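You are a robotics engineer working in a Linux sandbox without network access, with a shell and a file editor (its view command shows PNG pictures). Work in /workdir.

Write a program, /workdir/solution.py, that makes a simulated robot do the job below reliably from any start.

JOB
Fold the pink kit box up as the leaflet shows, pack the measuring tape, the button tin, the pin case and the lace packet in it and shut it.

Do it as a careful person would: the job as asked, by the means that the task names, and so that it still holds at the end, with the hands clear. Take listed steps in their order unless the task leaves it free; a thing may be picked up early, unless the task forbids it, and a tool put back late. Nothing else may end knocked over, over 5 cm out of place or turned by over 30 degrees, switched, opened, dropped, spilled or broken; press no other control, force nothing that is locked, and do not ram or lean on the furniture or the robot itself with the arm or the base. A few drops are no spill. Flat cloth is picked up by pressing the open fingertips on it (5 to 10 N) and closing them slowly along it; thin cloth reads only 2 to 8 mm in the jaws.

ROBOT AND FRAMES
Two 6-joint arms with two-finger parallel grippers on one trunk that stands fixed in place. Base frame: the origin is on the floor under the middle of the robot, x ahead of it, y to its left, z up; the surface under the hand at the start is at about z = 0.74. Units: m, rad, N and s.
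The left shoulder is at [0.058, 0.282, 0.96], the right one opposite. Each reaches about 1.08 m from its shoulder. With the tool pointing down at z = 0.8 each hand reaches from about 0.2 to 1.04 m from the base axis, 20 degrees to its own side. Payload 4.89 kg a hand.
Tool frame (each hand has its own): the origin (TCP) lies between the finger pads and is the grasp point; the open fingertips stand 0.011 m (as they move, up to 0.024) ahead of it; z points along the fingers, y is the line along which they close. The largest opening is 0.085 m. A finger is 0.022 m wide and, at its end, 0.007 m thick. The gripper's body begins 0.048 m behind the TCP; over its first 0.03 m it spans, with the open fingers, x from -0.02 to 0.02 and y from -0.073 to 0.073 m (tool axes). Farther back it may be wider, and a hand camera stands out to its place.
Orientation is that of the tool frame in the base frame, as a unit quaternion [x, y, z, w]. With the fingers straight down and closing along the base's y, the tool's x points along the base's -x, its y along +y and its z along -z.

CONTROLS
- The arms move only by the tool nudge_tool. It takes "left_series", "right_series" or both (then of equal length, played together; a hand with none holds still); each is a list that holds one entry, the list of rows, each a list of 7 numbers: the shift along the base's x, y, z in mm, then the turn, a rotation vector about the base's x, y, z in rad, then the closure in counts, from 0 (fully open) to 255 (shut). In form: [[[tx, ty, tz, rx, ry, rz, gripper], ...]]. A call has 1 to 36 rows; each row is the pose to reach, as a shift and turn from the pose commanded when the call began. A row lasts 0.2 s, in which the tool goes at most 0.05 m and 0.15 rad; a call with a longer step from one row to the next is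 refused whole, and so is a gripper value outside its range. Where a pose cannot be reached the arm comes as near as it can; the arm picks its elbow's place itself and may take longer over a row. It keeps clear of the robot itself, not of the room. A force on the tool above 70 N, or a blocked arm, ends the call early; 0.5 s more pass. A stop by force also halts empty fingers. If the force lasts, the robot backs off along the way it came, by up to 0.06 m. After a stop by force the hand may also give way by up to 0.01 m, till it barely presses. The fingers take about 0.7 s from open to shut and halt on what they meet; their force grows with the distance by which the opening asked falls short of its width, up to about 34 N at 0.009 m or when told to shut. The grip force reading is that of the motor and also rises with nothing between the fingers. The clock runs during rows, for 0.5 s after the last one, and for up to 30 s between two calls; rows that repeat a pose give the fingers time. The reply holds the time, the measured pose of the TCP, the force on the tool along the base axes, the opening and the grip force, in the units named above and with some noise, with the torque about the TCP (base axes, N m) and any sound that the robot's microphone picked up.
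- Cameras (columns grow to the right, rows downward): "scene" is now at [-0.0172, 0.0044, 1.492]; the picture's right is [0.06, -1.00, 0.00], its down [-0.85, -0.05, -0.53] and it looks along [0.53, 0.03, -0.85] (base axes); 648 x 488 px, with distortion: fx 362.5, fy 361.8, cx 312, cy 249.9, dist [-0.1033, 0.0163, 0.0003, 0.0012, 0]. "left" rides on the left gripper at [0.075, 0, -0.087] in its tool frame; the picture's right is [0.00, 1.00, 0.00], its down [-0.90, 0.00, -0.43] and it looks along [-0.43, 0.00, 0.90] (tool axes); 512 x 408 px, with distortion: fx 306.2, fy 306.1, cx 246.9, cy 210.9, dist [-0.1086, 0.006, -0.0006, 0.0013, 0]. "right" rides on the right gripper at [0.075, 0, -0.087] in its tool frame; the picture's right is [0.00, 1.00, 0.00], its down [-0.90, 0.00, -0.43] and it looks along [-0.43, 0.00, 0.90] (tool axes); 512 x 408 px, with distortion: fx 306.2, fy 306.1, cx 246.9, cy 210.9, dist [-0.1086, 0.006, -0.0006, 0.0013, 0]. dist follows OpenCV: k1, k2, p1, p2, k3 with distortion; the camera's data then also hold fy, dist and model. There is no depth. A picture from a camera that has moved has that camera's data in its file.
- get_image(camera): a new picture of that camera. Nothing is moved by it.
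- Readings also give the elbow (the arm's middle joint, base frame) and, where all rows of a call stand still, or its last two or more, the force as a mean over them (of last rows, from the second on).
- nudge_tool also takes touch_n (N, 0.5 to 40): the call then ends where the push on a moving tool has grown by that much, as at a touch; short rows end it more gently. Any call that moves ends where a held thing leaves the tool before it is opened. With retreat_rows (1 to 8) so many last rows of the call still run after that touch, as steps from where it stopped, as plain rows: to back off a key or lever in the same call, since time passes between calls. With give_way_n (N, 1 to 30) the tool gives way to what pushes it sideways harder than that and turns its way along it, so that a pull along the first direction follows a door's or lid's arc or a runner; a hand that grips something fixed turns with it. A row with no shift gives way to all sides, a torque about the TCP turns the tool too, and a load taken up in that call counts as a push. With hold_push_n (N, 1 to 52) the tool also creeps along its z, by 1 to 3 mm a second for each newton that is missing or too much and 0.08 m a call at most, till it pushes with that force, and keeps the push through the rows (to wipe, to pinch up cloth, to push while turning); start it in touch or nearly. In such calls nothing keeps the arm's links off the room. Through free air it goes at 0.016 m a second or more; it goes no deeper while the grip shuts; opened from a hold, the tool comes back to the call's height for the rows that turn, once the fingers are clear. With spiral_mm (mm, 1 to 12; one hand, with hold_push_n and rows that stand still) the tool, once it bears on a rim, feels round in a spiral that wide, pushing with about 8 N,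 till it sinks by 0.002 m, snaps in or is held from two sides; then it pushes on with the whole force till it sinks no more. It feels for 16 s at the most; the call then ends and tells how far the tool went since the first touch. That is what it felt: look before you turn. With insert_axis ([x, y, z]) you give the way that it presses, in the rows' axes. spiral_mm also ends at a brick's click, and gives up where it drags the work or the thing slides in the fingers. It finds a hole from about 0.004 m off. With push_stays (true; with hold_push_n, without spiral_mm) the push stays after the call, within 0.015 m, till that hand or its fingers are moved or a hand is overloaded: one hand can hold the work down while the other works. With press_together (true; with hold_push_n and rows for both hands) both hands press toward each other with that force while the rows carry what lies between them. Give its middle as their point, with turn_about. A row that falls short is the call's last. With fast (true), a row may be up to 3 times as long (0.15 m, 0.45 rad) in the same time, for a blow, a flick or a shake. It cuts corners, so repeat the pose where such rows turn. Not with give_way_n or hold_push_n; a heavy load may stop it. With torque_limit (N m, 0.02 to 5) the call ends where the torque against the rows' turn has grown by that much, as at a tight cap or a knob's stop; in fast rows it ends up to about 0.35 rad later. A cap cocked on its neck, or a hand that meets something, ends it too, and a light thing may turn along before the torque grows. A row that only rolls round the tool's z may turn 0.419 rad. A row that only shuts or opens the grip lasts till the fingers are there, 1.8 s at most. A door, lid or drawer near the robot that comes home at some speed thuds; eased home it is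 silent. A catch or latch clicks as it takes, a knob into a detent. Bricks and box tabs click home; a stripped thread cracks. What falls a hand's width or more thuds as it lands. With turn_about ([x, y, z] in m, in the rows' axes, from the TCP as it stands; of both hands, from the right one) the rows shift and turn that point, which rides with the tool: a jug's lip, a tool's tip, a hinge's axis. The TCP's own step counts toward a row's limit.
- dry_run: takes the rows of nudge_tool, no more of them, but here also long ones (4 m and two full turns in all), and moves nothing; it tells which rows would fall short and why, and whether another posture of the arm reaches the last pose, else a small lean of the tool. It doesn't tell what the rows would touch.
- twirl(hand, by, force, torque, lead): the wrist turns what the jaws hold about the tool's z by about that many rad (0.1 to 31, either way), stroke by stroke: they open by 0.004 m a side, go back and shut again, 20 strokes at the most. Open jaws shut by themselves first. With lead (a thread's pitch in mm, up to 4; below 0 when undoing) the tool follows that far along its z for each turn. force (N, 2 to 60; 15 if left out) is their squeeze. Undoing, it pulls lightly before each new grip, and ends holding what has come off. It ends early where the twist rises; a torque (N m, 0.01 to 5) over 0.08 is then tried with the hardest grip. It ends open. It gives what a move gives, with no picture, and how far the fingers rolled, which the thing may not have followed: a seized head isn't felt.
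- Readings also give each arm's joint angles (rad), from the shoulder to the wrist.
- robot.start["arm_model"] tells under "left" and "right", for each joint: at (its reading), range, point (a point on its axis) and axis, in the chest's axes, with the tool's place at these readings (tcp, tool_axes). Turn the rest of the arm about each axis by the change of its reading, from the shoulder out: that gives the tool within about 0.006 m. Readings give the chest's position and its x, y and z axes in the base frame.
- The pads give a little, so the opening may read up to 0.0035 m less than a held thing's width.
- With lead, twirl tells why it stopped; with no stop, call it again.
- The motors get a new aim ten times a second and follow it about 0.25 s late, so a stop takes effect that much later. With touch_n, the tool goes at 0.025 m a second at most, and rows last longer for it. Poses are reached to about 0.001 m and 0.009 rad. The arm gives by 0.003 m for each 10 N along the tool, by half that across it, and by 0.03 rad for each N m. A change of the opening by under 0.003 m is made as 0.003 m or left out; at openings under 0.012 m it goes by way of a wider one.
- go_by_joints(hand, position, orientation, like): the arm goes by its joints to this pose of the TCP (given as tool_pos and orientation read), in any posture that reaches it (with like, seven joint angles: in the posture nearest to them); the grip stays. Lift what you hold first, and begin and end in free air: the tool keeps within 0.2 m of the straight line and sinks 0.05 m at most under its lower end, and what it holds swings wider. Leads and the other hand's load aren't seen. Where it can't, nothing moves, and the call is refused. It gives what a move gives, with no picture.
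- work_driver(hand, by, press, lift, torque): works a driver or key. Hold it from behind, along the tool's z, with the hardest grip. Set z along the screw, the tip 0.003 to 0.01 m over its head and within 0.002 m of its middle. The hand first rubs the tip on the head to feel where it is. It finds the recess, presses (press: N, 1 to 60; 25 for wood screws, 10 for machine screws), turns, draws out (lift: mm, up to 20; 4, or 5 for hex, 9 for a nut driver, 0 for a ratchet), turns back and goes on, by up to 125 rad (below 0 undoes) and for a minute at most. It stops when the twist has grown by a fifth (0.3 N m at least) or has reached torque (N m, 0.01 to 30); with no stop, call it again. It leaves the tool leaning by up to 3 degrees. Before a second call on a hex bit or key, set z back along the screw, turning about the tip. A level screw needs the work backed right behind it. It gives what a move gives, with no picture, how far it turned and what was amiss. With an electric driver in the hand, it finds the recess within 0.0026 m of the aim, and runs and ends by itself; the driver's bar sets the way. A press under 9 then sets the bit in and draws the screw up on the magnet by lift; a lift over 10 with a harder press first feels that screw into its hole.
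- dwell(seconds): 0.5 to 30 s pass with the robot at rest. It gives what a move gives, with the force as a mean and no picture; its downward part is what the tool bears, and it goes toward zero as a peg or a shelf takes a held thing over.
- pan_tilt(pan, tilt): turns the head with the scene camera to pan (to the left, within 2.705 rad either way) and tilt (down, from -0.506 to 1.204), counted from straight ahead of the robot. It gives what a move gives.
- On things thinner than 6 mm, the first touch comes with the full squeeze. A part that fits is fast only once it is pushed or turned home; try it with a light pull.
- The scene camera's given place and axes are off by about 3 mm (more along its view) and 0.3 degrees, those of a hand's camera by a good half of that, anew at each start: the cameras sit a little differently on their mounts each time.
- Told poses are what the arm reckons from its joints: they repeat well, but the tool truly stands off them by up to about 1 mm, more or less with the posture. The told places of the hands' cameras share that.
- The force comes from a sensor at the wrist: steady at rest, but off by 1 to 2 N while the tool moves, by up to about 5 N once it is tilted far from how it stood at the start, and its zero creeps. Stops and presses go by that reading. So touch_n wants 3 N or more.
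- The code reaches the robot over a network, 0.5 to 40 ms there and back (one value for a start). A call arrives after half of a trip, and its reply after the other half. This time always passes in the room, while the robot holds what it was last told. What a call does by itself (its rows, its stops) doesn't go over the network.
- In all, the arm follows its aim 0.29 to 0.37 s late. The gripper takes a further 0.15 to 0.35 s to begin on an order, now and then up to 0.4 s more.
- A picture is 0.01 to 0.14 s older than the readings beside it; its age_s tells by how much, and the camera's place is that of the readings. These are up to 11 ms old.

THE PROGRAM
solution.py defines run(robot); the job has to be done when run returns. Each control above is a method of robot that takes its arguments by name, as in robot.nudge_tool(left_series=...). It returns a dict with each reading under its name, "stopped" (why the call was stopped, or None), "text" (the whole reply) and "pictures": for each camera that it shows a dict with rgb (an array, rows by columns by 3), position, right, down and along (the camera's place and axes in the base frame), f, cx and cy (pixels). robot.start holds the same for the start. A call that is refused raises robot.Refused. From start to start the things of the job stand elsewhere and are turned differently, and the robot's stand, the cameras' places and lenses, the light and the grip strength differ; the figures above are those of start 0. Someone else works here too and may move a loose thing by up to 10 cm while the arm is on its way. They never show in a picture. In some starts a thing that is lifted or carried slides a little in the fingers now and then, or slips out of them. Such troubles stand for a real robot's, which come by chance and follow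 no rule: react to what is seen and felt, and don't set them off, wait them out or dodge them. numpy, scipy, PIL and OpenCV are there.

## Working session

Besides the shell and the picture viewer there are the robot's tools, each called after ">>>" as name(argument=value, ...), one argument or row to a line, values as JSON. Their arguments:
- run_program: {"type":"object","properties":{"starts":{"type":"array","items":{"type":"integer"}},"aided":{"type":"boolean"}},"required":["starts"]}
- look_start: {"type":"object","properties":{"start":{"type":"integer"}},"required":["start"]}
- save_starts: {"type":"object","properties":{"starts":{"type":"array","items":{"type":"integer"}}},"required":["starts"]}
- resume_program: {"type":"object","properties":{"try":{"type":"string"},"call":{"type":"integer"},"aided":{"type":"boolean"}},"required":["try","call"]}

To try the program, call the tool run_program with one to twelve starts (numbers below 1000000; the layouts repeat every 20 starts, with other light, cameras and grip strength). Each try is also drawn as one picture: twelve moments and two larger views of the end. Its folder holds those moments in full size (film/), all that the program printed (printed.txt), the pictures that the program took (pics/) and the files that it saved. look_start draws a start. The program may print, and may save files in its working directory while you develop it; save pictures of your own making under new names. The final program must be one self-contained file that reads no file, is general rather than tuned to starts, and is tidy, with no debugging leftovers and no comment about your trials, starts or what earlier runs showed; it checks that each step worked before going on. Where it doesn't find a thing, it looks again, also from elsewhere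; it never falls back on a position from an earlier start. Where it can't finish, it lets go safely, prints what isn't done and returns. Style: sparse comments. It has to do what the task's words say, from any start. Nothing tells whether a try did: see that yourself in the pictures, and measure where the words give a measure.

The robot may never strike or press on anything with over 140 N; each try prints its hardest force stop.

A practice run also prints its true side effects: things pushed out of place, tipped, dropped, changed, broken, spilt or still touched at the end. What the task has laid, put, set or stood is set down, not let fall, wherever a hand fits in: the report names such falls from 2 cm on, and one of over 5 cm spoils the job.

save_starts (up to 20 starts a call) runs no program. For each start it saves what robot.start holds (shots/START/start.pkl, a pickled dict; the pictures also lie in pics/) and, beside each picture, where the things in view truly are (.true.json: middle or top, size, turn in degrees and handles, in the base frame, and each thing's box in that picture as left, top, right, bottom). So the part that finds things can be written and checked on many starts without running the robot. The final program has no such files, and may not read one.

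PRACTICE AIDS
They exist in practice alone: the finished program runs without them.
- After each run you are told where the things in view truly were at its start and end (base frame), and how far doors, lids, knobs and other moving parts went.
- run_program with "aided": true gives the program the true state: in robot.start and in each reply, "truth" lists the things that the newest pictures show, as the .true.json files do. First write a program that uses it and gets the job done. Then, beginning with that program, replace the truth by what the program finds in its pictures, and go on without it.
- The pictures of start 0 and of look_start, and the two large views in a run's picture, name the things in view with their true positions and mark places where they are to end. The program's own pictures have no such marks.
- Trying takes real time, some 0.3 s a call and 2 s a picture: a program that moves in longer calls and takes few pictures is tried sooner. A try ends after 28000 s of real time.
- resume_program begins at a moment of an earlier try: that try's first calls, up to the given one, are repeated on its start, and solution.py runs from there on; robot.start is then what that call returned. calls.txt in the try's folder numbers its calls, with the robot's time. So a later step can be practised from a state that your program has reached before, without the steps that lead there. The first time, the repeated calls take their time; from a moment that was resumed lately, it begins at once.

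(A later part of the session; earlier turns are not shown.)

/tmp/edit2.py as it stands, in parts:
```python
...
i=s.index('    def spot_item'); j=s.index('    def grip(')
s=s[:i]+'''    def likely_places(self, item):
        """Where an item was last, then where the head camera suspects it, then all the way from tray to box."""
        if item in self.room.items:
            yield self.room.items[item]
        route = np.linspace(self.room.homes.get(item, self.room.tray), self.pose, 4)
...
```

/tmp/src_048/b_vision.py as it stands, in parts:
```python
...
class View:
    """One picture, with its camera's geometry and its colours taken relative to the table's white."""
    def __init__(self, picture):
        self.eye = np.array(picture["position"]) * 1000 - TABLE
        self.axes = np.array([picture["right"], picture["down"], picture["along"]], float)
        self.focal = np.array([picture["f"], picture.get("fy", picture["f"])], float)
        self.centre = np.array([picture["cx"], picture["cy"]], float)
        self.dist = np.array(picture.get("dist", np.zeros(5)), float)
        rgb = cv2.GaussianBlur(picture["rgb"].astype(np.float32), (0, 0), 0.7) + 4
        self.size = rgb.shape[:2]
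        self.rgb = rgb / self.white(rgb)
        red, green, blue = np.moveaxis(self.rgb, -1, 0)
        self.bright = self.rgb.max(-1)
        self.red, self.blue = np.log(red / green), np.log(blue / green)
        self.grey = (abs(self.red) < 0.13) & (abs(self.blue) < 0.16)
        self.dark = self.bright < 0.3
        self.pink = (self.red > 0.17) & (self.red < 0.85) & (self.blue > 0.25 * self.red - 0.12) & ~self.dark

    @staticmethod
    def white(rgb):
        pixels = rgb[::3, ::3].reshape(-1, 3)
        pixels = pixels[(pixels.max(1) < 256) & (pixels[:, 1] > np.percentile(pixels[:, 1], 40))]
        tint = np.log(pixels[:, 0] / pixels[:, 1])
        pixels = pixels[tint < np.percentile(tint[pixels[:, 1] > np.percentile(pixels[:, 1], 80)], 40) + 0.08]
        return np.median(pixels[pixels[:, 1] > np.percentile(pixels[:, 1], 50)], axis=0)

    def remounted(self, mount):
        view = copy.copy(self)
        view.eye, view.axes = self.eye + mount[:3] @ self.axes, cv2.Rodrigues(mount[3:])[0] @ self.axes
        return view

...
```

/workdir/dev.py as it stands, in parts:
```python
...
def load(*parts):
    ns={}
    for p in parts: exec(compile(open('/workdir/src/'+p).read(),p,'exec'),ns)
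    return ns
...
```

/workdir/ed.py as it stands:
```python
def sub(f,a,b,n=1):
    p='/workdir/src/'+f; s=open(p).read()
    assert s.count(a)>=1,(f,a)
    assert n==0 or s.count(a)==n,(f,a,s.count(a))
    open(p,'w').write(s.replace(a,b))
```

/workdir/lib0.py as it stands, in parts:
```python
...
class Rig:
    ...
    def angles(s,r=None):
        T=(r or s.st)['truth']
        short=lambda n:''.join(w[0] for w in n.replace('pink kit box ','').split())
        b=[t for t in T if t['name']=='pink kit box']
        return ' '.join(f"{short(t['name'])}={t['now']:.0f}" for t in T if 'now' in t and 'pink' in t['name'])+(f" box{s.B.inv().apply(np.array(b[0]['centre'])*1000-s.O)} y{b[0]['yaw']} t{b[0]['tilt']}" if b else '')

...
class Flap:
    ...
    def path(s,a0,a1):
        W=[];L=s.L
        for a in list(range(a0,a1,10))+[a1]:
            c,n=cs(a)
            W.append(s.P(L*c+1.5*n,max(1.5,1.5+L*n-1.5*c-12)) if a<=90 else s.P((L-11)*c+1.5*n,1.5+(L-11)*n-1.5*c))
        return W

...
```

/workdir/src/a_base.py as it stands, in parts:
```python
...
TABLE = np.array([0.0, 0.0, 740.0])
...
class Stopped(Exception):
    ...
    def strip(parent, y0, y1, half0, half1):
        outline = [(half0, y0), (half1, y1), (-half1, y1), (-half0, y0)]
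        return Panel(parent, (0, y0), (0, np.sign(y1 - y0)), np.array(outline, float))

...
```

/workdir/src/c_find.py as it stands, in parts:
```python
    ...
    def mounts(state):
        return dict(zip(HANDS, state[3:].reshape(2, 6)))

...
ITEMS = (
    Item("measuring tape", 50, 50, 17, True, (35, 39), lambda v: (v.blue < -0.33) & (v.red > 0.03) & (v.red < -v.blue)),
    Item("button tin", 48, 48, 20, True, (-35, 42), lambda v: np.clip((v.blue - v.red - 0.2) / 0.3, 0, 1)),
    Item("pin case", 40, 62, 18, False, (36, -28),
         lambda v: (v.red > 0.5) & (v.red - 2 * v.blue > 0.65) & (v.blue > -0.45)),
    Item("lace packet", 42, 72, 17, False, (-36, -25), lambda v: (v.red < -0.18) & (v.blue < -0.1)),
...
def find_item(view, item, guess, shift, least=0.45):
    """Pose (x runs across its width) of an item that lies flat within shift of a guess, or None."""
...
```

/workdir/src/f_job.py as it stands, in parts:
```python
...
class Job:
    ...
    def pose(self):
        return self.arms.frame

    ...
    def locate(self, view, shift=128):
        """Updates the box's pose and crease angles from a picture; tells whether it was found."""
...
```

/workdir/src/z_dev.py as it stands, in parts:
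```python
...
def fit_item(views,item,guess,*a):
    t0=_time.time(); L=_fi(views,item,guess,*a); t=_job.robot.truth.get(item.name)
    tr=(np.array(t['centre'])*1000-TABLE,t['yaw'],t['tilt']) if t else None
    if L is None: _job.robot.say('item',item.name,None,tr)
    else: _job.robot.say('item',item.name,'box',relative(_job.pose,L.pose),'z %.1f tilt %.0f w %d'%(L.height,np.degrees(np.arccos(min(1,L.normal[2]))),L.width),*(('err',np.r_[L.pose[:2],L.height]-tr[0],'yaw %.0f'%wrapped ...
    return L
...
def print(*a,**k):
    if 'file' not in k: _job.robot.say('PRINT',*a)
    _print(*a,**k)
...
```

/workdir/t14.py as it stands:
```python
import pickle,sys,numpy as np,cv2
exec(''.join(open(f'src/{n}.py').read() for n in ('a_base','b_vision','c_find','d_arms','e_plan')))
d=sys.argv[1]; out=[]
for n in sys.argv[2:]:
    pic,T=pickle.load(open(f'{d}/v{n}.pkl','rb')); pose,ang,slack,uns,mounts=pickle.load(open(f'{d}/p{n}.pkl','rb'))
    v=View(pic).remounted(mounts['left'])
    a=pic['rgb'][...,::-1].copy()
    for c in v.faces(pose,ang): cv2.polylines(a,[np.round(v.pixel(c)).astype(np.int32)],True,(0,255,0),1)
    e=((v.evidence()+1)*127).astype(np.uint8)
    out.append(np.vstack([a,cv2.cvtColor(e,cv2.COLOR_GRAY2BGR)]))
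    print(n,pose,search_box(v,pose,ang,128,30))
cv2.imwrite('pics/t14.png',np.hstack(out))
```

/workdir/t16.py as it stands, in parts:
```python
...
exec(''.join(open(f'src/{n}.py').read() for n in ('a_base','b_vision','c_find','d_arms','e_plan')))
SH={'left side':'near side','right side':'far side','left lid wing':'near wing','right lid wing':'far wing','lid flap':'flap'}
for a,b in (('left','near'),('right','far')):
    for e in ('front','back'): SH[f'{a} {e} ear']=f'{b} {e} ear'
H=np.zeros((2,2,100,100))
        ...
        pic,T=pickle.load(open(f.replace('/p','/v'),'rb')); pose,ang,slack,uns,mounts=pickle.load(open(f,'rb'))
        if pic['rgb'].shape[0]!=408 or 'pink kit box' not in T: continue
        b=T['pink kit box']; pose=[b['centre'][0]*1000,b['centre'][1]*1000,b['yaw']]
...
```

View /workdir/pics/t16.png

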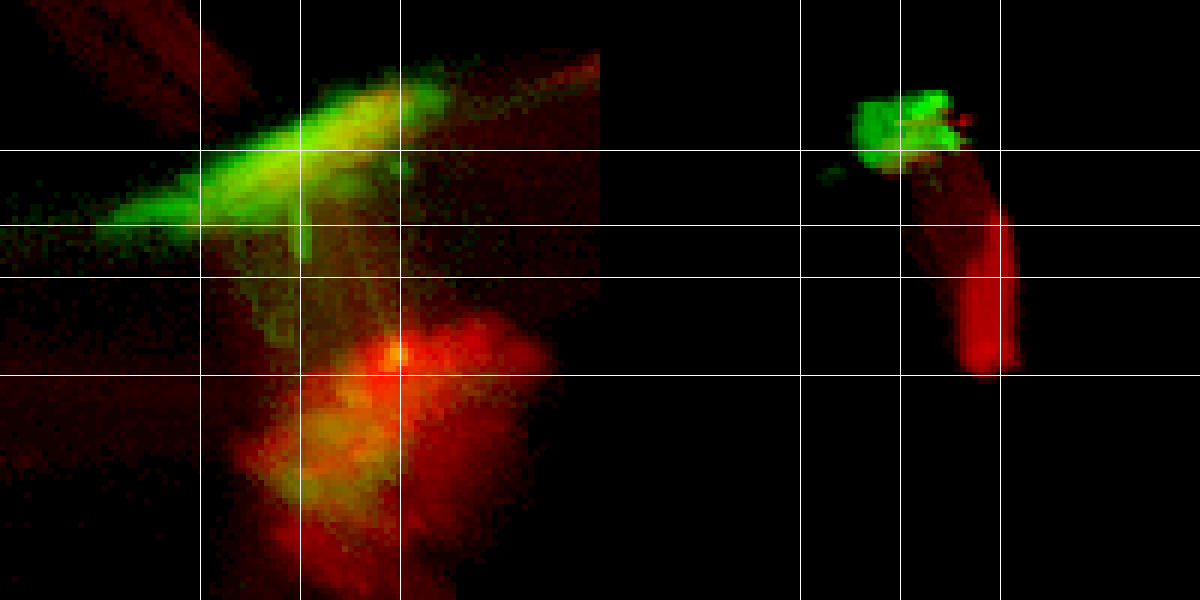

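>>> save_starts(
  starts=[5000,5001,5002,5003,5004,5005,5006,5007,5008,5009,5010,5011,5012,5013,5014,5015,5016,5017,5018,5019],
)

```text
shots/5000: start.pkl, pics/000_scene.true.json, pics/000_right.true.json, pics/000_left.true.json
shots/5001: start.pkl, pics/000_scene.true.json, pics/000_right.true.json, pics/000_left.true.json
shots/5002: start.pkl, pics/000_scene.true.json, pics/000_right.true.json, pics/000_left.true.json
shots/5003: start.pkl, pics/000_scene.true.json, pics/000_right.true.json, pics/000_left.true.json
shots/5004: start.pkl, pics/000_scene.true.json, pics/000_right.true.json, pics/000_left.true.json
shots/5005: start.pkl, pics/000_scene.true.json, pics/000_right.true.json, pics/000_left.true.json
shots/5006: start.pkl, pics/000_scene.true.json, pics/000_right.true.json, pics/000_left.true.json
shots/5007: start.pkl, pics/000_scene.true.json, pics/000_right.true.json, pics/000_left.true.json
shots/5008: start.pkl, pics/000_scene.true.json, pics/000_right.true.json, pics/000_left.true.json
shots/5009: start.pkl, pics/000_scene.true.json, pics/000_right.true.json, pics/000_left.true.json
shots/5010: start.pkl, pics/000_scene.true.json, pics/000_right.true.json, pics/000_left.true.json
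shots/5011: start.pkl, pics/000_scene.true.json, pics/000_right.true.json, pics/000_left.true.json
shots/5012: start.pkl, pics/000_scene.true.json, pics/000_right.true.json, pics/000_left.true.json
shots/5013: start.pkl, pics/000_scene.true.json, pics/000_right.true.json, pics/000_left.true.json
shots/5014: start.pkl, pics/000_scene.true.json, pics/000_right.true.json, pics/000_left.true.json
shots/5015: start.pkl, pics/000_scene.true.json, pics/000_right.true.json, pics/000_left.true.json
shots/5016: start.pkl, pics/000_scene.true.json, pics/000_right.true.json, pics/000_left.true.json
shots/5017: start.pkl, pics/000_scene.true.json, pics/000_right.true.json, pics/000_left.true.json
shots/5018: start.pkl, pics/000_scene.true.json, pics/000_right.true.json, pics/000_left.true.json
shots/5019: start.pkl, pics/000_scene.true.json, pics/000_right.true.json, pics/000_left.true.json
```

>>> save_starts(
  starts=[5020,5021,5022,5023,5024,5025,5026,5027,5028,5029,5030,5031,5032,5033,5034,5035,5036,5037,5038,5039],
)

```text
shots/5020: start.pkl, pics/000_scene.true.json, pics/000_right.true.json, pics/000_left.true.json
shots/5021: start.pkl, pics/000_scene.true.json, pics/000_right.true.json, pics/000_left.true.json
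shots/5022: start.pkl, pics/000_scene.true.json, pics/000_right.true.json, pics/000_left.true.json
shots/5023: start.pkl, pics/000_scene.true.json, pics/000_right.true.json, pics/000_left.true.json
shots/5024: start.pkl, pics/000_scene.true.json, pics/000_right.true.json, pics/000_left.true.json
shots/5025: start.pkl, pics/000_scene.true.json, pics/000_right.true.json, pics/000_left.true.json
shots/5026: start.pkl, pics/000_scene.true.json, pics/000_right.true.json, pics/000_left.true.json
shots/5027: start.pkl, pics/000_scene.true.json, pics/000_right.true.json, pics/000_left.true.json
shots/5028: start.pkl, pics/000_scene.true.json, pics/000_right.true.json, pics/000_left.true.json
shots/5029: start.pkl, pics/000_scene.true.json, pics/000_right.true.json, pics/000_left.true.json
shots/5030: start.pkl, pics/000_scene.true.json, pics/000_right.true.json, pics/000_left.true.json
shots/5031: start.pkl, pics/000_scene.true.json, pics/000_right.true.json, pics/000_left.true.json
shots/5032: start.pkl, pics/000_scene.true.json, pics/000_right.true.json, pics/000_left.true.json
shots/5033: start.pkl, pics/000_scene.true.json, pics/000_right.true.json, pics/000_left.true.json
shots/5034: start.pkl, pics/000_scene.true.json, pics/000_right.true.json, pics/000_left.true.json
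shots/5035: start.pkl, pics/000_scene.true.json, pics/000_right.true.json, pics/000_left.true.json
shots/5036: start.pkl, pics/000_scene.true.json, pics/000_right.true.json, pics/000_left.true.json
shots/5037: start.pkl, pics/000_scene.true.json, pics/000_right.true.json, pics/000_left.true.json
shots/5038: start.pkl, pics/000_scene.true.json, pics/000_right.true.json, pics/000_left.true.json
shots/5039: start.pkl, pics/000_scene.true.json, pics/000_right.true.json, pics/000_left.true.json
```

>>> save_starts(
  starts=[5040,5041,5042,5043,5044,5045,5046,5047,5048,5049,5050,5051,5052,5053,5054,5055,5056,5057,5058,5059],
)

```text
shots/5040: start.pkl, pics/000_scene.true.json, pics/000_right.true.json, pics/000_left.true.json
shots/5041: start.pkl, pics/000_scene.true.json, pics/000_right.true.json, pics/000_left.true.json
shots/5042: start.pkl, pics/000_scene.true.json, pics/000_right.true.json, pics/000_left.true.json
shots/5043: start.pkl, pics/000_scene.true.json, pics/000_right.true.json, pics/000_left.true.json
shots/5044: start.pkl, pics/000_scene.true.json, pics/000_right.true.json, pics/000_left.true.json
shots/5045: start.pkl, pics/000_scene.true.json, pics/000_right.true.json, pics/000_left.true.json
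shots/5046: start.pkl, pics/000_scene.true.json, pics/000_right.true.json, pics/000_left.true.json
shots/5047: start.pkl, pics/000_scene.true.json, pics/000_right.true.json, pics/000_left.true.json
shots/5048: start.pkl, pics/000_scene.true.json, pics/000_right.true.json, pics/000_left.true.json
shots/5049: start.pkl, pics/000_scene.true.json, pics/000_right.true.json, pics/000_left.true.json
shots/5050: start.pkl, pics/000_scene.true.json, pics/000_right.true.json, pics/000_left.true.json
shots/5051: start.pkl, pics/000_scene.true.json, pics/000_right.true.json, pics/000_left.true.json
shots/5052: start.pkl, pics/000_scene.true.json, pics/000_right.true.json, pics/000_left.true.json
shots/5053: start.pkl, pics/000_scene.true.json, pics/000_right.true.json, pics/000_left.true.json
shots/5054: start.pkl, pics/000_scene.true.json, pics/000_right.true.json, pics/000_left.true.json
shots/5055: start.pkl, pics/000_scene.true.json, pics/000_right.true.json, pics/000_left.true.json
shots/5056: start.pkl, pics/000_scene.true.json, pics/000_right.true.json, pics/000_left.true.json
shots/5057: start.pkl, pics/000_scene.true.json, pics/000_right.true.json, pics/000_left.true.json
shots/5058: start.pkl, pics/000_scene.true.json, pics/000_right.true.json, pics/000_left.true.json
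shots/5059: start.pkl, pics/000_scene.true.json, pics/000_right.true.json, pics/000_left.true.json
```

>>> save_starts(
  starts=[5060,5061,5062,5063,5064,5065,5066,5067,5068,5069,5070,5071,5072,5073,5074,5075,5076,5077,5078,75],
)

```text
shots/5060: start.pkl, pics/000_scene.true.json, pics/000_right.true.json, pics/000_left.true.json
shots/5061: start.pkl, pics/000_scene.true.json, pics/000_right.true.json, pics/000_left.true.json
shots/5062: start.pkl, pics/000_scene.true.json, pics/000_right.true.json, pics/000_left.true.json
shots/5063: start.pkl, pics/000_scene.true.json, pics/000_right.true.json, pics/000_left.true.json
shots/5064: start.pkl, pics/000_scene.true.json, pics/000_right.true.json, pics/000_left.true.json
shots/5065: start.pkl, pics/000_scene.true.json, pics/000_right.true.json, pics/000_left.true.json
shots/5066: start.pkl, pics/000_scene.true.json, pics/000_right.true.json, pics/000_left.true.json
shots/5067: start.pkl, pics/000_scene.true.json, pics/000_right.true.json, pics/000_left.true.json
shots/5068: start.pkl, pics/000_scene.true.json, pics/000_right.true.json, pics/000_left.true.json
shots/5069: start.pkl, pics/000_scene.true.json, pics/000_right.true.json, pics/000_left.true.json
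shots/5070: start.pkl, pics/000_scene.true.json, pics/000_right.true.json, pics/000_left.true.json
shots/5071: start.pkl, pics/000_scene.true.json, pics/000_right.true.json, pics/000_left.true.json
shots/5072: start.pkl, pics/000_scene.true.json, pics/000_right.true.json, pics/000_left.true.json
shots/5073: start.pkl, pics/000_scene.true.json, pics/000_right.true.json, pics/000_left.true.json
shots/5074: start.pkl, pics/000_scene.true.json, pics/000_right.true.json, pics/000_left.true.json
shots/5075: start.pkl, pics/000_scene.true.json, pics/000_right.true.json, pics/000_left.true.json
shots/5076: start.pkl, pics/000_scene.true.json, pics/000_right.true.json, pics/000_left.true.json
shots/5077: start.pkl, pics/000_scene.true.json, pics/000_right.true.json, pics/000_left.true.json
shots/5078: start.pkl, pics/000_scene.true.json, pics/000_right.true.json, pics/000_left.true.json
shots/75: start.pkl, pics/000_scene.true.json, pics/000_right.true.json, pics/000_left.true.json
```

```bash
cd /workdir && cat > t17.py <<'EOF'
import pickle,sys,numpy as np,cv2,glob,os,json
np.set_printoptions(precision=2,suppress=True,linewidth=200)
exec(''.join(open(f'src/{n}.py').read() for n in ('a_base','b_vision','c_find','d_arms','e_plan')))
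R={}
for d in glob.glob('shots/*'):
    s=pickle.load(open(d+'/start.pkl','rb'))
    for c,p in s['pictures'].items():
        rgb=cv2.GaussianBlur(p['rgb'].astype(np.float32),(0,0),.7)
        w=View.white(rgb+4); R.setdefault(c,[]).append((int(d[6:]),w[1],np.percentile(rgb[...,1],90),(rgb[...,0]>250).mean(),np.log(w[0]/w[1]),np.log(w[2]/w[1]),rgb.mean()))
for c,r in R.items():
    r=np.array(r); print(c,len(r)); print(np.percentile(r[:,1:],[0,5,50,95,100],axis=0)); print(r[np.argsort(-r[:,2])[:6]]); print(r[np.argsort(r[:,2])[:2]],r[r[:,0]==75])
EOF
python t17.py
```

```text
scene 100
[[130.04 131.35   0.    -0.04  -0.12  82.64]
 [140.39 142.1    0.    -0.01  -0.07  93.6 ]
 [162.96 163.94   0.     0.03  -0.02 106.43]
 [191.86 194.49   0.     0.08   0.05 126.51]
 [212.32 212.97   0.01   0.13   0.06 145.22]]
[[  14.    212.32  212.97    0.01    0.03   -0.01  145.22]
 [5045.    199.56  202.98    0.01    0.02   -0.    129.17]
 [5000.    197.31  199.8     0.      0.01   -0.03  123.33]
 [  75.    192.98  196.93    0.01    0.02   -0.03  129.69]
 [5053.    193.42  196.43    0.     -0.01    0.06  131.51]
 [   1.    191.8   194.38    0.      0.04    0.01  126.36]]
[[5061.    131.45  131.35    0.      0.01   -0.02   85.34]
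 [  17.    130.04  131.5     0.      0.01   -0.01   82.64]] [[ 75.   192.98 196.93   0.01   0.02  -0.03 129.69]]
right 100
[[124.54 123.07   0.    -0.04  -0.12  70.48]
 [131.95 131.99   0.    -0.02  -0.1   75.27]
 [161.14 160.15   0.     0.03  -0.04  98.41]
 [200.96 204.02   0.     0.08   0.02 129.02]
 [222.18 240.27   0.15   0.11   0.05 148.86]]
[[5051.    222.18  240.27    0.15    0.07   -0.1   148.86]
 [5057.    212.77  213.84    0.      0.03   -0.04  135.94]
 [5013.    210.98  208.5     0.      0.05   -0.07  128.95]
 [  14.    203.47  208.31    0.      0.08   -0.07  130.24]
 [5058.    205.33  205.82    0.      0.02   -0.05  124.88]
 [5020.    200.81  203.92    0.      0.01   -0.05  131.08]]
[[5040.    124.54  123.07    0.      0.01    0.02   75.3 ]
 [5007.    127.17  125.11    0.      0.02   -0.04   72.6 ]] [[ 75.   161.5  160.15   0.     0.02  -0.03  98.87]]
left 100
[[134.21 132.52   0.    -0.03  -0.12  95.85]
 [143.27 138.26   0.     0.    -0.1  101.39]
 [173.75 171.54   0.     0.05  -0.05 126.74]
 [202.48 205.66   0.     0.1    0.01 149.03]
 [234.3  253.93   0.46   0.13   0.06 193.31]]
[[  75.    234.3   253.93    0.46    0.06   -0.02  193.31]
 [5058.    219.15  215.55    0.      0.02   -0.02  155.28]
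 [5072.    202.23  208.13    0.      0.04   -0.06  146.58]
 [5047.    207.7   207.9     0.03    0.09   -0.06  154.92]
 [5041.    207.12  207.04    0.     -0.03    0.06  154.45]
 [5076.    209.61  205.58    0.      0.01   -0.02  147.53]]
[[5001.    134.21  132.52    0.      0.06   -0.11   95.85]
 [5019.    136.46  134.18    0.      0.1    -0.1    99.59]] [[ 75.   234.3  253.93   0.46   0.06  -0.02 193.31]]
```

```bash
cd /workdir && cp -r src src_old && python - <<'EOF'
from ed import sub
sub('src/b_vision.py','''        self.size = rgb.shape[:2]
        self.rgb = rgb / self.white(rgb)
''','''        white = self.white(rgb)
        self.size, self.rgb, self.glaring = rgb.shape[:2], rgb / white, rgb[..., 0] > 251
''')
sub('src/b_vision.py','''        self.pink = (self.red > 0.17) & (self.red < 0.85) & (self.blue > 0.25 * self.red - 0.12) & ~self.dark
''','''        self.pink = ((self.red > 0.12) & (self.red + self.blue / 2 > 0.17) & (self.red < 0.85)
                     & (self.blue > self.red / 4 - 0.12) & ~self.dark)
        # Where red is clipped, only the lack of green tells pink from white.
        self.pink |= self.glaring & (np.minimum(blue, 258 / white[1]) > 1.045 * green)
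''')
EOF
cat > t18.py <<'EOF'
import pickle,sys,numpy as np,cv2,glob,os,types
np.set_printoptions(precision=1,suppress=True,linewidth=200); cv2.setNumThreads(1)
S=sys.argv[1]; G=float(sys.argv[2]); step=int(sys.argv[3])
exec(''.join(open(f'{S}/{n}.py').read() for n in ('a_base','b_vision','c_find','d_arms','e_plan','f_job')))
SH={'left side':'near side','right side':'far side','left lid wing':'near wing','right lid wing':'far wing','lid flap':'flap'}
for a,b in (('left','near'),('right','far')):
    for e in ('front','back'): SH[f'{a} {e} ear']=f'{b} {e} ear'
def expose(pic,G):
    if not G: return pic
    rgb=pic['rgb'].astype(np.float32); w=View.white(cv2.GaussianBlur(rgb,(0,0),.7)+4)[1]-4
    if w>225: return pic
    return {**pic,'rgb':np.clip(rgb*G/w+np.random.randn(*rgb.shape)*1.0,0,255).astype(np.uint8)}
fs=sorted(glob.glob('runs/05[26]*/p[0-9]*.pkl')+glob.glob('runs/063*/p[0-9]*.pkl')); fs=[f for i,f in enumerate(fs) if i%step==0 or (not G and 'start75' in f)]
E=[];A=[];bad=0
for f in fs:
    pic,T=pickle.load(open(f.replace('/p','/v'),'rb')); pose,ang,slack,uns,mounts=pickle.load(open(f,'rb'))
    if 'pink kit box' not in T: continue
    b=T['pink kit box']; tp=np.array([b['centre'][0]*1000,b['centre'][1]*1000,b['yaw']])
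    ta={SH.get(n[13:],n[13:]):t['now'] for n,t in T.items() if 'now' in t and n.startswith('pink')}
    calls=open(os.path.dirname(f)+'/calls.txt').read().split('\n'); n=int(f[-7:-4])
    line=[l for l in calls if l.strip().startswith(str(n)+' ') or l.strip().startswith(str(n)+':')or l.strip().startswith(str(n)+'\t')]
    cam='scene' if pic['rgb'].shape[0]!=408 else ('right' if line and 'right' in line[0] else 'left')
    j=Job.__new__(Job); j.arms=types.SimpleNamespace(frame=pose); j.angles,j.slack,j.unsure=ang,slack,list(uns)
    ok=j.locate(View(expose(pic,G)).remounted(mounts[cam]),280 if cam=='scene' else 128)
    e=j.pose-tp; E.append(np.hypot(*e[:2])); ea={k:round(j.angles[k]-ta[k]) for k in uns if k in ta}; A+=[abs(x) for x in ea.values()]
    if not ok or E[-1]>4 or abs(e[2])>2 or any(abs(x)>12 for x in ea.values()): bad+=1; print(f,cam,ok,e,ea) if bad<12 else 0
print(S,G,len(E),'bad',bad,'err',np.percentile(E,[50,90,99]),'ang',np.percentile(A,[50,90,99]))
EOF
sed -n 12,16p runs/063_start75/calls.txt | cut -c1-150
export OMP_NUM_THREADS=1 OPENBLAS_NUM_THREADS=1
(time python t18.py src_old 0 4 > o1.txt) 2>&1 | grep real & python t18.py src 0 4 > o2.txt; wait; cat o1.txt o2.txt
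python t18.py src 265 4 > o1.txt & python t18.py src 290 4 > o2.txt; wait; cat o1.txt o2.txt
```

```text
12 22.0 s get_image
13 25.4 s nudge_tool
14 28.1 s nudge_tool
15 28.1 s get_image
16 29.5 s nudge_tool
real	0m49.356s
runs/052_start29/p069.pkl left True [-4.7  0.1 -0.2] {}
runs/052_start29/p137.pkl left True [-5.4 -0.6 -0.1] {'front wall': 48, 'wall top': 25, 'inner wall': 73}
runs/052_start29/p215.pkl left True [ 13.3 -58.8  -0.8] {}
runs/052_start30/p104.pkl left True [-2.1 -0.4 -0.1] {'front wall': 0, 'wall top': -30, 'inner wall': -1}
runs/052_start34/p084.pkl left True [-0.6 -2.   0.5] {'front wall': -1, 'wall top': 34, 'inner wall': 53}
runs/052_start34/p134.pkl left True [-5.5 -9.7  0.6] {'front wall': 19, 'wall top': 37, 'inner wall': 57}
runs/052_start37/p087.pkl left True [-5.3 -5.5  0.2] {'near front ear': 3, 'far front ear': 1}
runs/052_start39/p265.pkl left True [ 0.1 -0.   0. ] {'back wall': -2, 'lid': 6, 'flap': -47}
runs/056_start47/p085.pkl left True [-1.7 -3.9 -0.1] {'near front ear': -1, 'far front ear': 0}
runs/056_start53/p018.pkl left True [ 3.9  0.9 -0.6] {}
runs/056_start53/p316.pkl left True [1.2 0.1 0.1] {'back wall': -2, 'lid': 1, 'flap': -38}
src_old 0.0 269 bad 26 err [ 1.3  3.6 36.3] ang [ 1.  11.5 56.4]
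runs/052_start29/p069.pkl left True [-4.7  0.1 -0.2] {}
runs/052_start29/p137.pkl left True [-5.4 -0.6 -0.1] {'front wall': 48, 'wall top': 25, 'inner wall': 73}
runs/052_start29/p215.pkl left True [ 13.3 -58.8  -0.8] {}
runs/052_start30/p104.pkl left True [-2.1 -0.4 -0.1] {'front wall': 0, 'wall top': -30, 'inner wall': -1}
runs/052_start34/p084.pkl left True [-0.6 -2.   0.5] {'front wall': -1, 'wall top': 34, 'inner wall': 53}
runs/052_start34/p134.pkl left True [-5.5 -9.7  0.6] {'front wall': 19, 'wall top': 37, 'inner wall': 57}
runs/052_start37/p087.pkl left True [-5.3 -5.5  0.2] {'near front ear': 3, 'far front ear': 1}
runs/052_start39/p265.pkl left True [ 0.1 -0.   0. ] {'back wall': -2, 'lid': 6, 'flap': -47}
runs/056_start47/p085.pkl left True [-1.7 -3.9 -0.1] {'near front ear': -1, 'far front ear': 0}
runs/056_start53/p018.pkl left True [ 3.9  0.9 -0.6] {}
runs/056_start53/p316.pkl left True [1.2 0.1 0.1] {'back wall': -2, 'lid': 1, 'flap': -38}
src 0.0 269 bad 26 err [ 1.3  3.6 36.3] ang [ 1.  11.5 56.4]
runs/052_start29/p069.pkl left True [-4.9  0.2 -0.1] {}
runs/052_start29/p137.pkl left True [-5.4 -2.2  0.1] {'front wall': 52, 'wall top': 37, 'inner wall': 73}
runs/052_start29/p215.pkl left True [ 11.9 -56.8  -1. ] {}
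runs/052_start30/p104.pkl left True [-2.2 -0.5 -0.2] {'front wall': 0, 'wall top': -30, 'inner wall': -1}
runs/052_start34/p084.pkl left True [-0.8 -2.   0.5] {'front wall': -1, 'wall top': 34, 'inner wall': 53}
runs/052_start34/p134.pkl left True [-5.7 -9.7  0.5] {'front wall': 19, 'wall top': 37, 'inner wall': 57}
runs/052_start37/p087.pkl left True [-4.1 -5.6  0.5] {'near front ear': 1, 'far front ear': -2}
runs/052_start39/p265.pkl left True [ 0.1 -0.   0. ] {'back wall': -2, 'lid': 6, 'flap': -47}
runs/056_start41/p149.pkl left True [ 14.8 -33.5  -0.4] {}
runs/056_start53/p316.pkl left True [1.2 0.1 0.1] {'back wall': -2, 'lid': 1, 'flap': -38}
runs/056_start54/p057.pkl left True [-1.7 -5.3  0. ] {}
src 265.0 242 bad 23 err [ 1.4  3.7 79.9] ang [ 1.  14.1 56.7]
runs/052_start22/p046.pkl left False [ 2.9 -1.  -1. ] {'far side': 1}
runs/052_start22/p072.pkl left True [ 0.7 20.1 -0.1] {'near front ear': -48, 'far front ear': -47}
runs/052_start26/p015.pkl left True [ 27.6 -68.2   1.3] {}
runs/052_start26/p052.pkl left True [ 1.4 -1.   0.1] {'far back ear': -21, 'near back ear': 0}
runs/052_start26/p134.pkl left True [  1.1 -18.4   0.7] {}
runs/052_start29/p015.pkl left True [  29.5 -114.4    3.3] {}
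runs/052_start29/p052.pkl left True [  37.3 -142.4    3.4] {'far back ear': -92, 'near back ear': -83}
runs/052_start29/p069.pkl left True [-2.7 17.7 -0.2] {}
runs/052_start29/p137.pkl left True [ -4.9 -16.3   0.1] {'front wall': 56, 'wall top': 37, 'inner wall': 73}
runs/052_start29/p166.pkl left True [ -3.4 -35.   -0.1] {'far wing': -2}
runs/052_start29/p215.pkl left True [ 12.3 -57.2  -0.9] {}
src 290.0 242 bad 82 err [  1.8  36.  147.6] ang [ 2.  56.  85.9]Traceback (most recent call last):
  File "<stdin>", line 2, in <module>
  File "/workdir/ed.py", line 2, in sub
    p='/workdir/src/'+f; s=open(p).read()
                           ~~~~^^^
FileNotFoundError: [Errno 2] No such file or directory: '/workdir/src/src/b_vision.py'
```

```bash
cd /workdir && python - <<'EOF'
from ed import sub
sub('b_vision.py','''        self.size = rgb.shape[:2]
        self.rgb = rgb / self.white(rgb)
''','''        white = self.white(rgb)
        self.size, self.rgb, self.glaring = rgb.shape[:2], rgb / white, rgb[..., 0] > 251
''')
sub('b_vision.py','''        self.pink = (self.red > 0.17) & (self.red < 0.85) & (self.blue > 0.25 * self.red - 0.12) & ~self.dark
''','''        self.pink = ((self.red > 0.12) & (self.red + self.blue / 2 > 0.17) & (self.red < 0.85)
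                     & (self.blue > self.red / 4 - 0.12) & ~self.dark)
        # Where red is clipped, only the lack of green tells pink from white.
        self.pink |= self.glaring & (np.minimum(blue, 258 / white[1]) > 1.045 * green)
''')
EOF
ls runs/063_start75/pics | head -8; grep -n "^21[0-9] \|^22[0-9] " runs/052_start29/dev.txt; python t14.py runs/052_start29 215 137; python - <<'EOF'
import pickle
print(pickle.load(open('/workdir/runs/052_start29/p215.pkl','rb'))[:4])
EOF
```

```text
000_left.json
000_left.png
000_right.json
000_right.png
000_scene.json
000_scene.png
004_right.json
004_right.png
45:212 451 ! ['right hand out of reach, approached as far as the arm can: row 3 (row 3: the arm would meet the other arm; sho']
46:212 451 PRINT measuring tape: out of reach
47:215 456 see True 67 [475.3 396.2  14.2] [ 13.3 -58.8  -0.8] ffe=90/83 fbe=77/85 fw=90/24 wt=90/55 iw=90/25
48:217 458 see True 117 [456.9 472.8  14.6] [-5.1 17.8 -0.4] nbe=77/85 ffe=90/83 fbe=77/85 fw=90/24 wt=90/55 iw=90/25 fwg=110/96
49:219 460 see True 187 [461.9 454.6  14.7] [-0.1 -0.4 -0.3] nbe=76/85 ffe=90/83 fbe=77/85 fwg=111/96 bw=31/26
50:223 468 ! ['right hand out of reach, approached as far as the arm can: row 4 (row 4: joint 3 at its end (1 is at the shoul']
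51:223 468 PRINT measuring tape: out of reach
52:226 473 see True 187 [461.9 454.9  14.7] [-0.1 -0.1 -0.3] nbe=76/85 fbe=77/85 wt=90/55 iw=90/25 fwg=111/96 bw=32/26
215 [488.64959132 266.77763311   5.06403002] [472.64959132 394.77763311  13.06403002]
137 [486.33492879 138.3331402   -3.16125006] [482.33492879 122.3331402   -3.16125006]
(array([488.64959132, 266.77763311,   5.06403002]), {'near front ear': 89.5, 'near back ear': np.float64(76.69338677127342), 'near side': np.float64(91.942334615367), 'far front ear': 89.5, 'far back ear': np.float64(76.57377251382582), 'far side': np.float64(80.49668389723708), 'front wall': 89.5, 'wall top': 89.5, 'inner wall': 89.5, 'near wing': np.float64(99.77152184068723), 'far wing': np.float64(109.96347596088388), 'flap': np.float64(61.96468875396234), 'back wall': np.float64(25.456581237145762), 'lid': np.float64(-0.1554330000320192)}, {'near back ear': 8, 'near side': 6, 'far back ear': 8, 'far side': 6, 'near wing': 6, 'far wing': 6, 'flap': 6, 'back wall': 6, 'lid': 4}, [])
```

View /workdir/pics/t14.png

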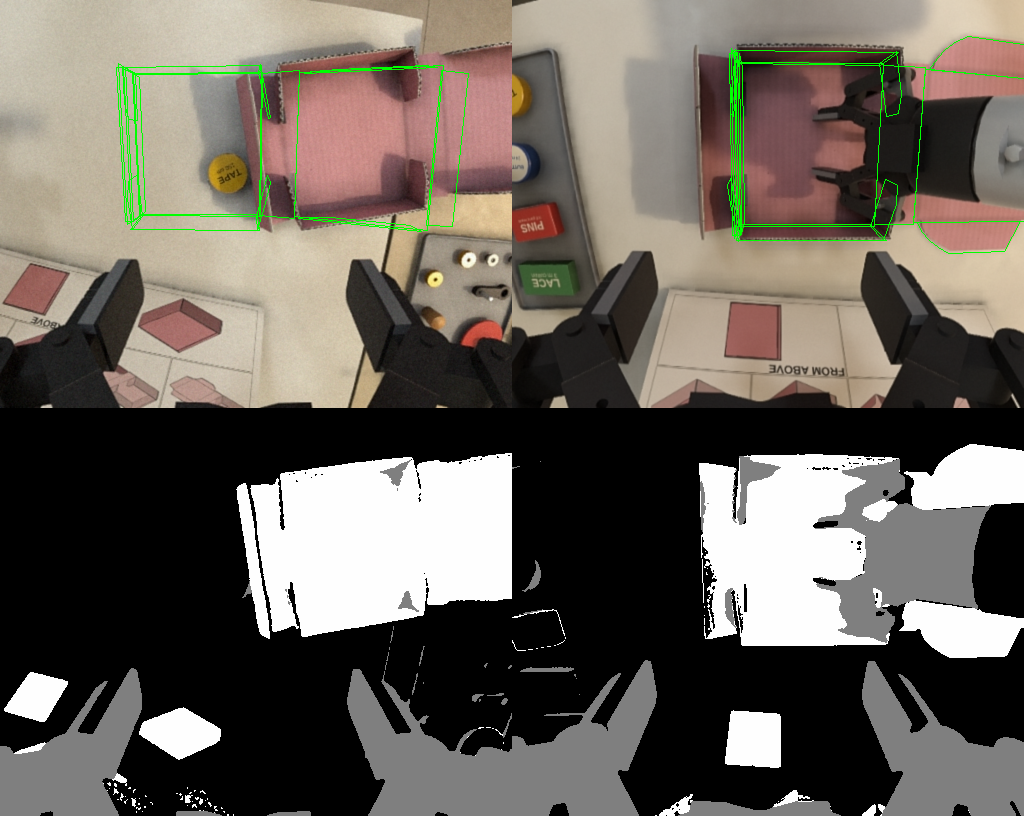

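```bash
cd /workdir && python - <<'EOF'
s=open('t18.py').read()
s=s.replace("fs=[f for i,f in enumerate(fs) if i%step==0 or (not G and 'start75' in f)]","fs=[f for i,f in enumerate(fs) if (i%step==0 or (not G and 'start75' in f)) and not any(k in f for k in('052_start29','052_start34','056_start54'))]")
s=s.replace("""('right' if line and 'right' in line[0] else 'left')""","""('right' if os.path.exists(os.path.dirname(f)+'/pics/%03d_right.png'%n) else 'left')""")
s=s.replace("for k in uns if k in ta}","for k in uns if k in ta and k not in('wall top','inner wall') and not(k=='flap' and 'lid' in uns)}")
open('t18.py','w').write(s)
EOF
export OMP_NUM_THREADS=1 OPENBLAS_NUM_THREADS=1
python t18.py src_old 0 3 > o1.txt & python t18.py src 0 3 > o2.txt; wait; cat o1.txt o2.txt
python t18.py src 265 4 > o1.txt & python t18.py src 290 4 > o2.txt; wait; cat o1.txt o2.txt
```

```text
runs/052_start25/p209.pkl left True [-2.1 -3.7  0.2] {'back wall': -1}
runs/052_start30/p086.pkl left True [-4.1 -0.6 -0.3] {'near front ear': 2, 'far front ear': 6}
runs/052_start37/p075.pkl left True [-5.4 -5.   0.2] {}
runs/052_start37/p207.pkl right True [ 3.8  4.  -0.2] {}
runs/052_start37/p253.pkl right True [ 1.9  3.8 -0. ] {'back wall': 0, 'lid': 1}
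runs/056_start41/p105.pkl left True [-0.5 -5.2 -0.1] {'front wall': 3}
runs/056_start47/p085.pkl left True [-1.7 -3.9 -0.1] {'near front ear': -1, 'far front ear': 0}
runs/056_start51/p136.pkl left True [-0.4 -0.5  0.3] {'near wing': 16}
runs/056_start51/p254.pkl left True [ 0.9 -0.6  0.2] {'back wall': -2, 'lid': 22}
runs/056_start53/p018.pkl left True [ 3.9  0.9 -0.6] {}
runs/063_start62/p169.pkl left True [-0.7 -4.5  0.4] {'back wall': -1}
src_old 0.0 323 bad 23 err [ 1.3  3.4 36. ] ang [ 1.  4. 14.]
runs/052_start25/p209.pkl left True [-2.1 -3.7  0.2] {'back wall': -1}
runs/052_start30/p086.pkl left True [-4.1 -0.6 -0.3] {'near front ear': 2, 'far front ear': 6}
runs/052_start32/p133.pkl left True [-1.5 -0.   0.6] {'near wing': 23}
runs/052_start37/p075.pkl left True [-5.3 -5.   0.2] {}
runs/052_start37/p207.pkl right True [ 3.8  4.  -0.2] {}
runs/052_start37/p253.pkl right True [ 1.9  3.8 -0. ] {'back wall': 0, 'lid': 1}
runs/056_start41/p105.pkl left True [-0.5 -5.2 -0.1] {'front wall': 3}
runs/056_start47/p085.pkl left True [-1.9 -4.5 -0.1] {'near front ear': -1, 'far front ear': 4}
runs/056_start51/p254.pkl left True [ 0.9 -0.6  0.2] {'back wall': -2, 'lid': 22}
runs/056_start53/p018.pkl left True [ 3.9  0.9 -0.6] {}
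runs/063_start62/p169.pkl left True [-0.7 -4.5  0.4] {'back wall': -1}
src 0.0 323 bad 17 err [1.2 3.2 5.2] ang [ 1.   4.  16.5]
runs/052_start37/p087.pkl left True [-5.4 -5.4  0.2] {'near front ear': 3, 'far front ear': 1}
runs/056_start40/p228.pkl right True [ 0.7 -4.4 -0.2] {}
runs/056_start47/p122.pkl left True [-1.2  0.3  0.1] {'near wing': 13}
runs/056_start53/p171.pkl right True [ 1.3  5.3 -0.1] {}
runs/056_start56/p059.pkl left True [ 2.6 -3.5  0.1] {}
runs/063_start75/p065.pkl left True [-2.8  3.9  0. ] {}
runs/063_start75/p145.pkl left True [ -1.6 -35.9   0.3] {}
runs/063_start75/p169.pkl left True [ -1.3 -36.3   0.4] {}
runs/063_start94/p070.pkl left True [-4.5  1.1 -0.2] {'near front ear': -1, 'far front ear': 9}
src 265.0 224 bad 9 err [1.4 3.3 7.1] ang [1.  3.  9.6]
runs/052_start37/p087.pkl left True [-5.6 -5.2  0.2] {'near front ear': 3, 'far front ear': 1}
runs/056_start47/p085.pkl left True [-1.3 -4.3 -0.3] {'near front ear': 1, 'far front ear': 4}
runs/056_start47/p122.pkl left True [-1.2  0.1  0.1] {'near wing': 13}
runs/056_start53/p171.pkl right True [ 1.1  4.7 -0.1] {}
runs/056_start56/p059.pkl left True [ 2.5 -3.4  0.1] {}
runs/063_start75/p065.pkl left True [-2.9  4.1  0.1] {}
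runs/063_start75/p145.pkl left True [   7.5 -105.9    1.8] {}
runs/063_start75/p169.pkl left True [   9.3 -105.5    1.3] {}
runs/063_start94/p070.pkl left True [-4.5  1.4 -0.2] {'near front ear': -1, 'far front ear': 1}
src 290.0 224 bad 9 err [1.5 3.3 7. ] ang [1.  3.  7.1]
```

```bash
cd /workdir && cat > t19.py <<'EOF'
import pickle,sys,numpy as np,cv2,glob,os,re
np.set_printoptions(precision=1,suppress=True,linewidth=200); cv2.setNumThreads(1)
S=sys.argv[1]; G=float(sys.argv[2]); step=int(sys.argv[3])
exec(''.join(open(f'{S}/{n}.py').read() for n in ('a_base','b_vision','c_find','d_arms','e_plan','f_job')))
def expose(pic,G):
    if not G: return pic
    rgb=pic['rgb'].astype(np.float32); w=np.percentile(cv2.GaussianBlur(rgb,(0,0),.7)[...,1],90)
    if w>225: return pic
    return {**pic,'rgb':np.clip(rgb*G/w+np.random.randn(*rgb.shape)*(1.0 if G>w else 2.5),0,255).astype(np.uint8)}
cases=[]
for d in sorted(glob.glob('runs/056*')+glob.glob('runs/063*')):
    for l in open(d+'/dev.txt'):
        m=re.match(r'(\d+) \d+ item (\w+ \w+) box',l)
        if m: cases.append((d,int(m[1]),m[2]))
E={}; bad=0
for d,n,name in cases[::step]:
    item=[i for i in ITEMS if i.name==name][0]
    mounts=pickle.load(open(sorted(glob.glob(d+'/p[0-9]*.pkl'))[-1],'rb'))[4]
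    ns=sorted(int(f[-7:-4]) for f in glob.glob(d+'/v*.pkl') if int(f[-7:-4])<=n)[-2:]
    P=[pickle.load(open(d+'/v%03d.pkl'%k,'rb')) for k in ns]; t=P[1][1].get(name) or P[0][1].get(name)
    if not t: continue
    tp=np.array(t['centre'])*1000-TABLE; views=[View(expose(p[0],G)).remounted(mounts['right']) for p in P]
    g=np.array([tp[0]+15,tp[1]-10,0]); f=[find_item(v,item,g,120,least=.2) for v in views]; f=next((p for p in f if p is not None),None)
    L=fit_item(views,item,g if f is None else f)
    e=np.r_[L.pose[:2],L.height]-tp if L else np.full(3,99.); tilt=np.degrees(np.arccos(min(1,L.normal[2]))) if L else 99
    E.setdefault(name,[]).append([np.hypot(*e[:2]),abs(e[2]),tilt,f is None])
    if np.hypot(*e[:2])>4 or tilt>18 or f is None: bad+=1; print(d,n,name,e,round(tilt),f is None) if bad<8 else 0
print(S,G,'bad',bad)
for k,e in E.items(): print(k,len(e),np.median(e,0),np.max(e,0))
EOF
export OMP_NUM_THREADS=1 OPENBLAS_NUM_THREADS=1
python t19.py src 0 3 > o1.txt & python t19.py src 275 3 > o2.txt; wait; cat o1.txt o2.txt
```

```text
src 0.0 bad 0
measuring tape 12 [ 1.3  2.4 10.3  0. ] [ 3.8  2.9 12.8  0. ]
pin case 14 [1.7 4.3 0.  0. ] [3.5 4.9 1.5 0. ]
lace packet 12 [1.8 0.9 1.1 0. ] [3.8 2.1 3.3 0. ]
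button tin 12 [1.2 1.1 5.8 0. ] [ 2.8  2.2 12.1  0. ]
runs/056_start40 177 measuring tape [1.4 0.2 3.2] 21 False
runs/056_start53 277 pin case [ 2.1  4.1 -5.9] 0 False
src 275.0 bad 2
measuring tape 12 [2.  2.6 4.9 0. ] [ 3.9  3.2 21.   0. ]
pin case 14 [2.1 4.6 0.  0. ] [4.6 6.1 0.9 0. ]
lace packet 12 [1.7 0.7 0.9 0. ] [3.8 1.6 3.6 0. ]
button tin 12 [1.3 1.4 6.8 0. ] [ 2.8  2.4 13.1  0. ]
```

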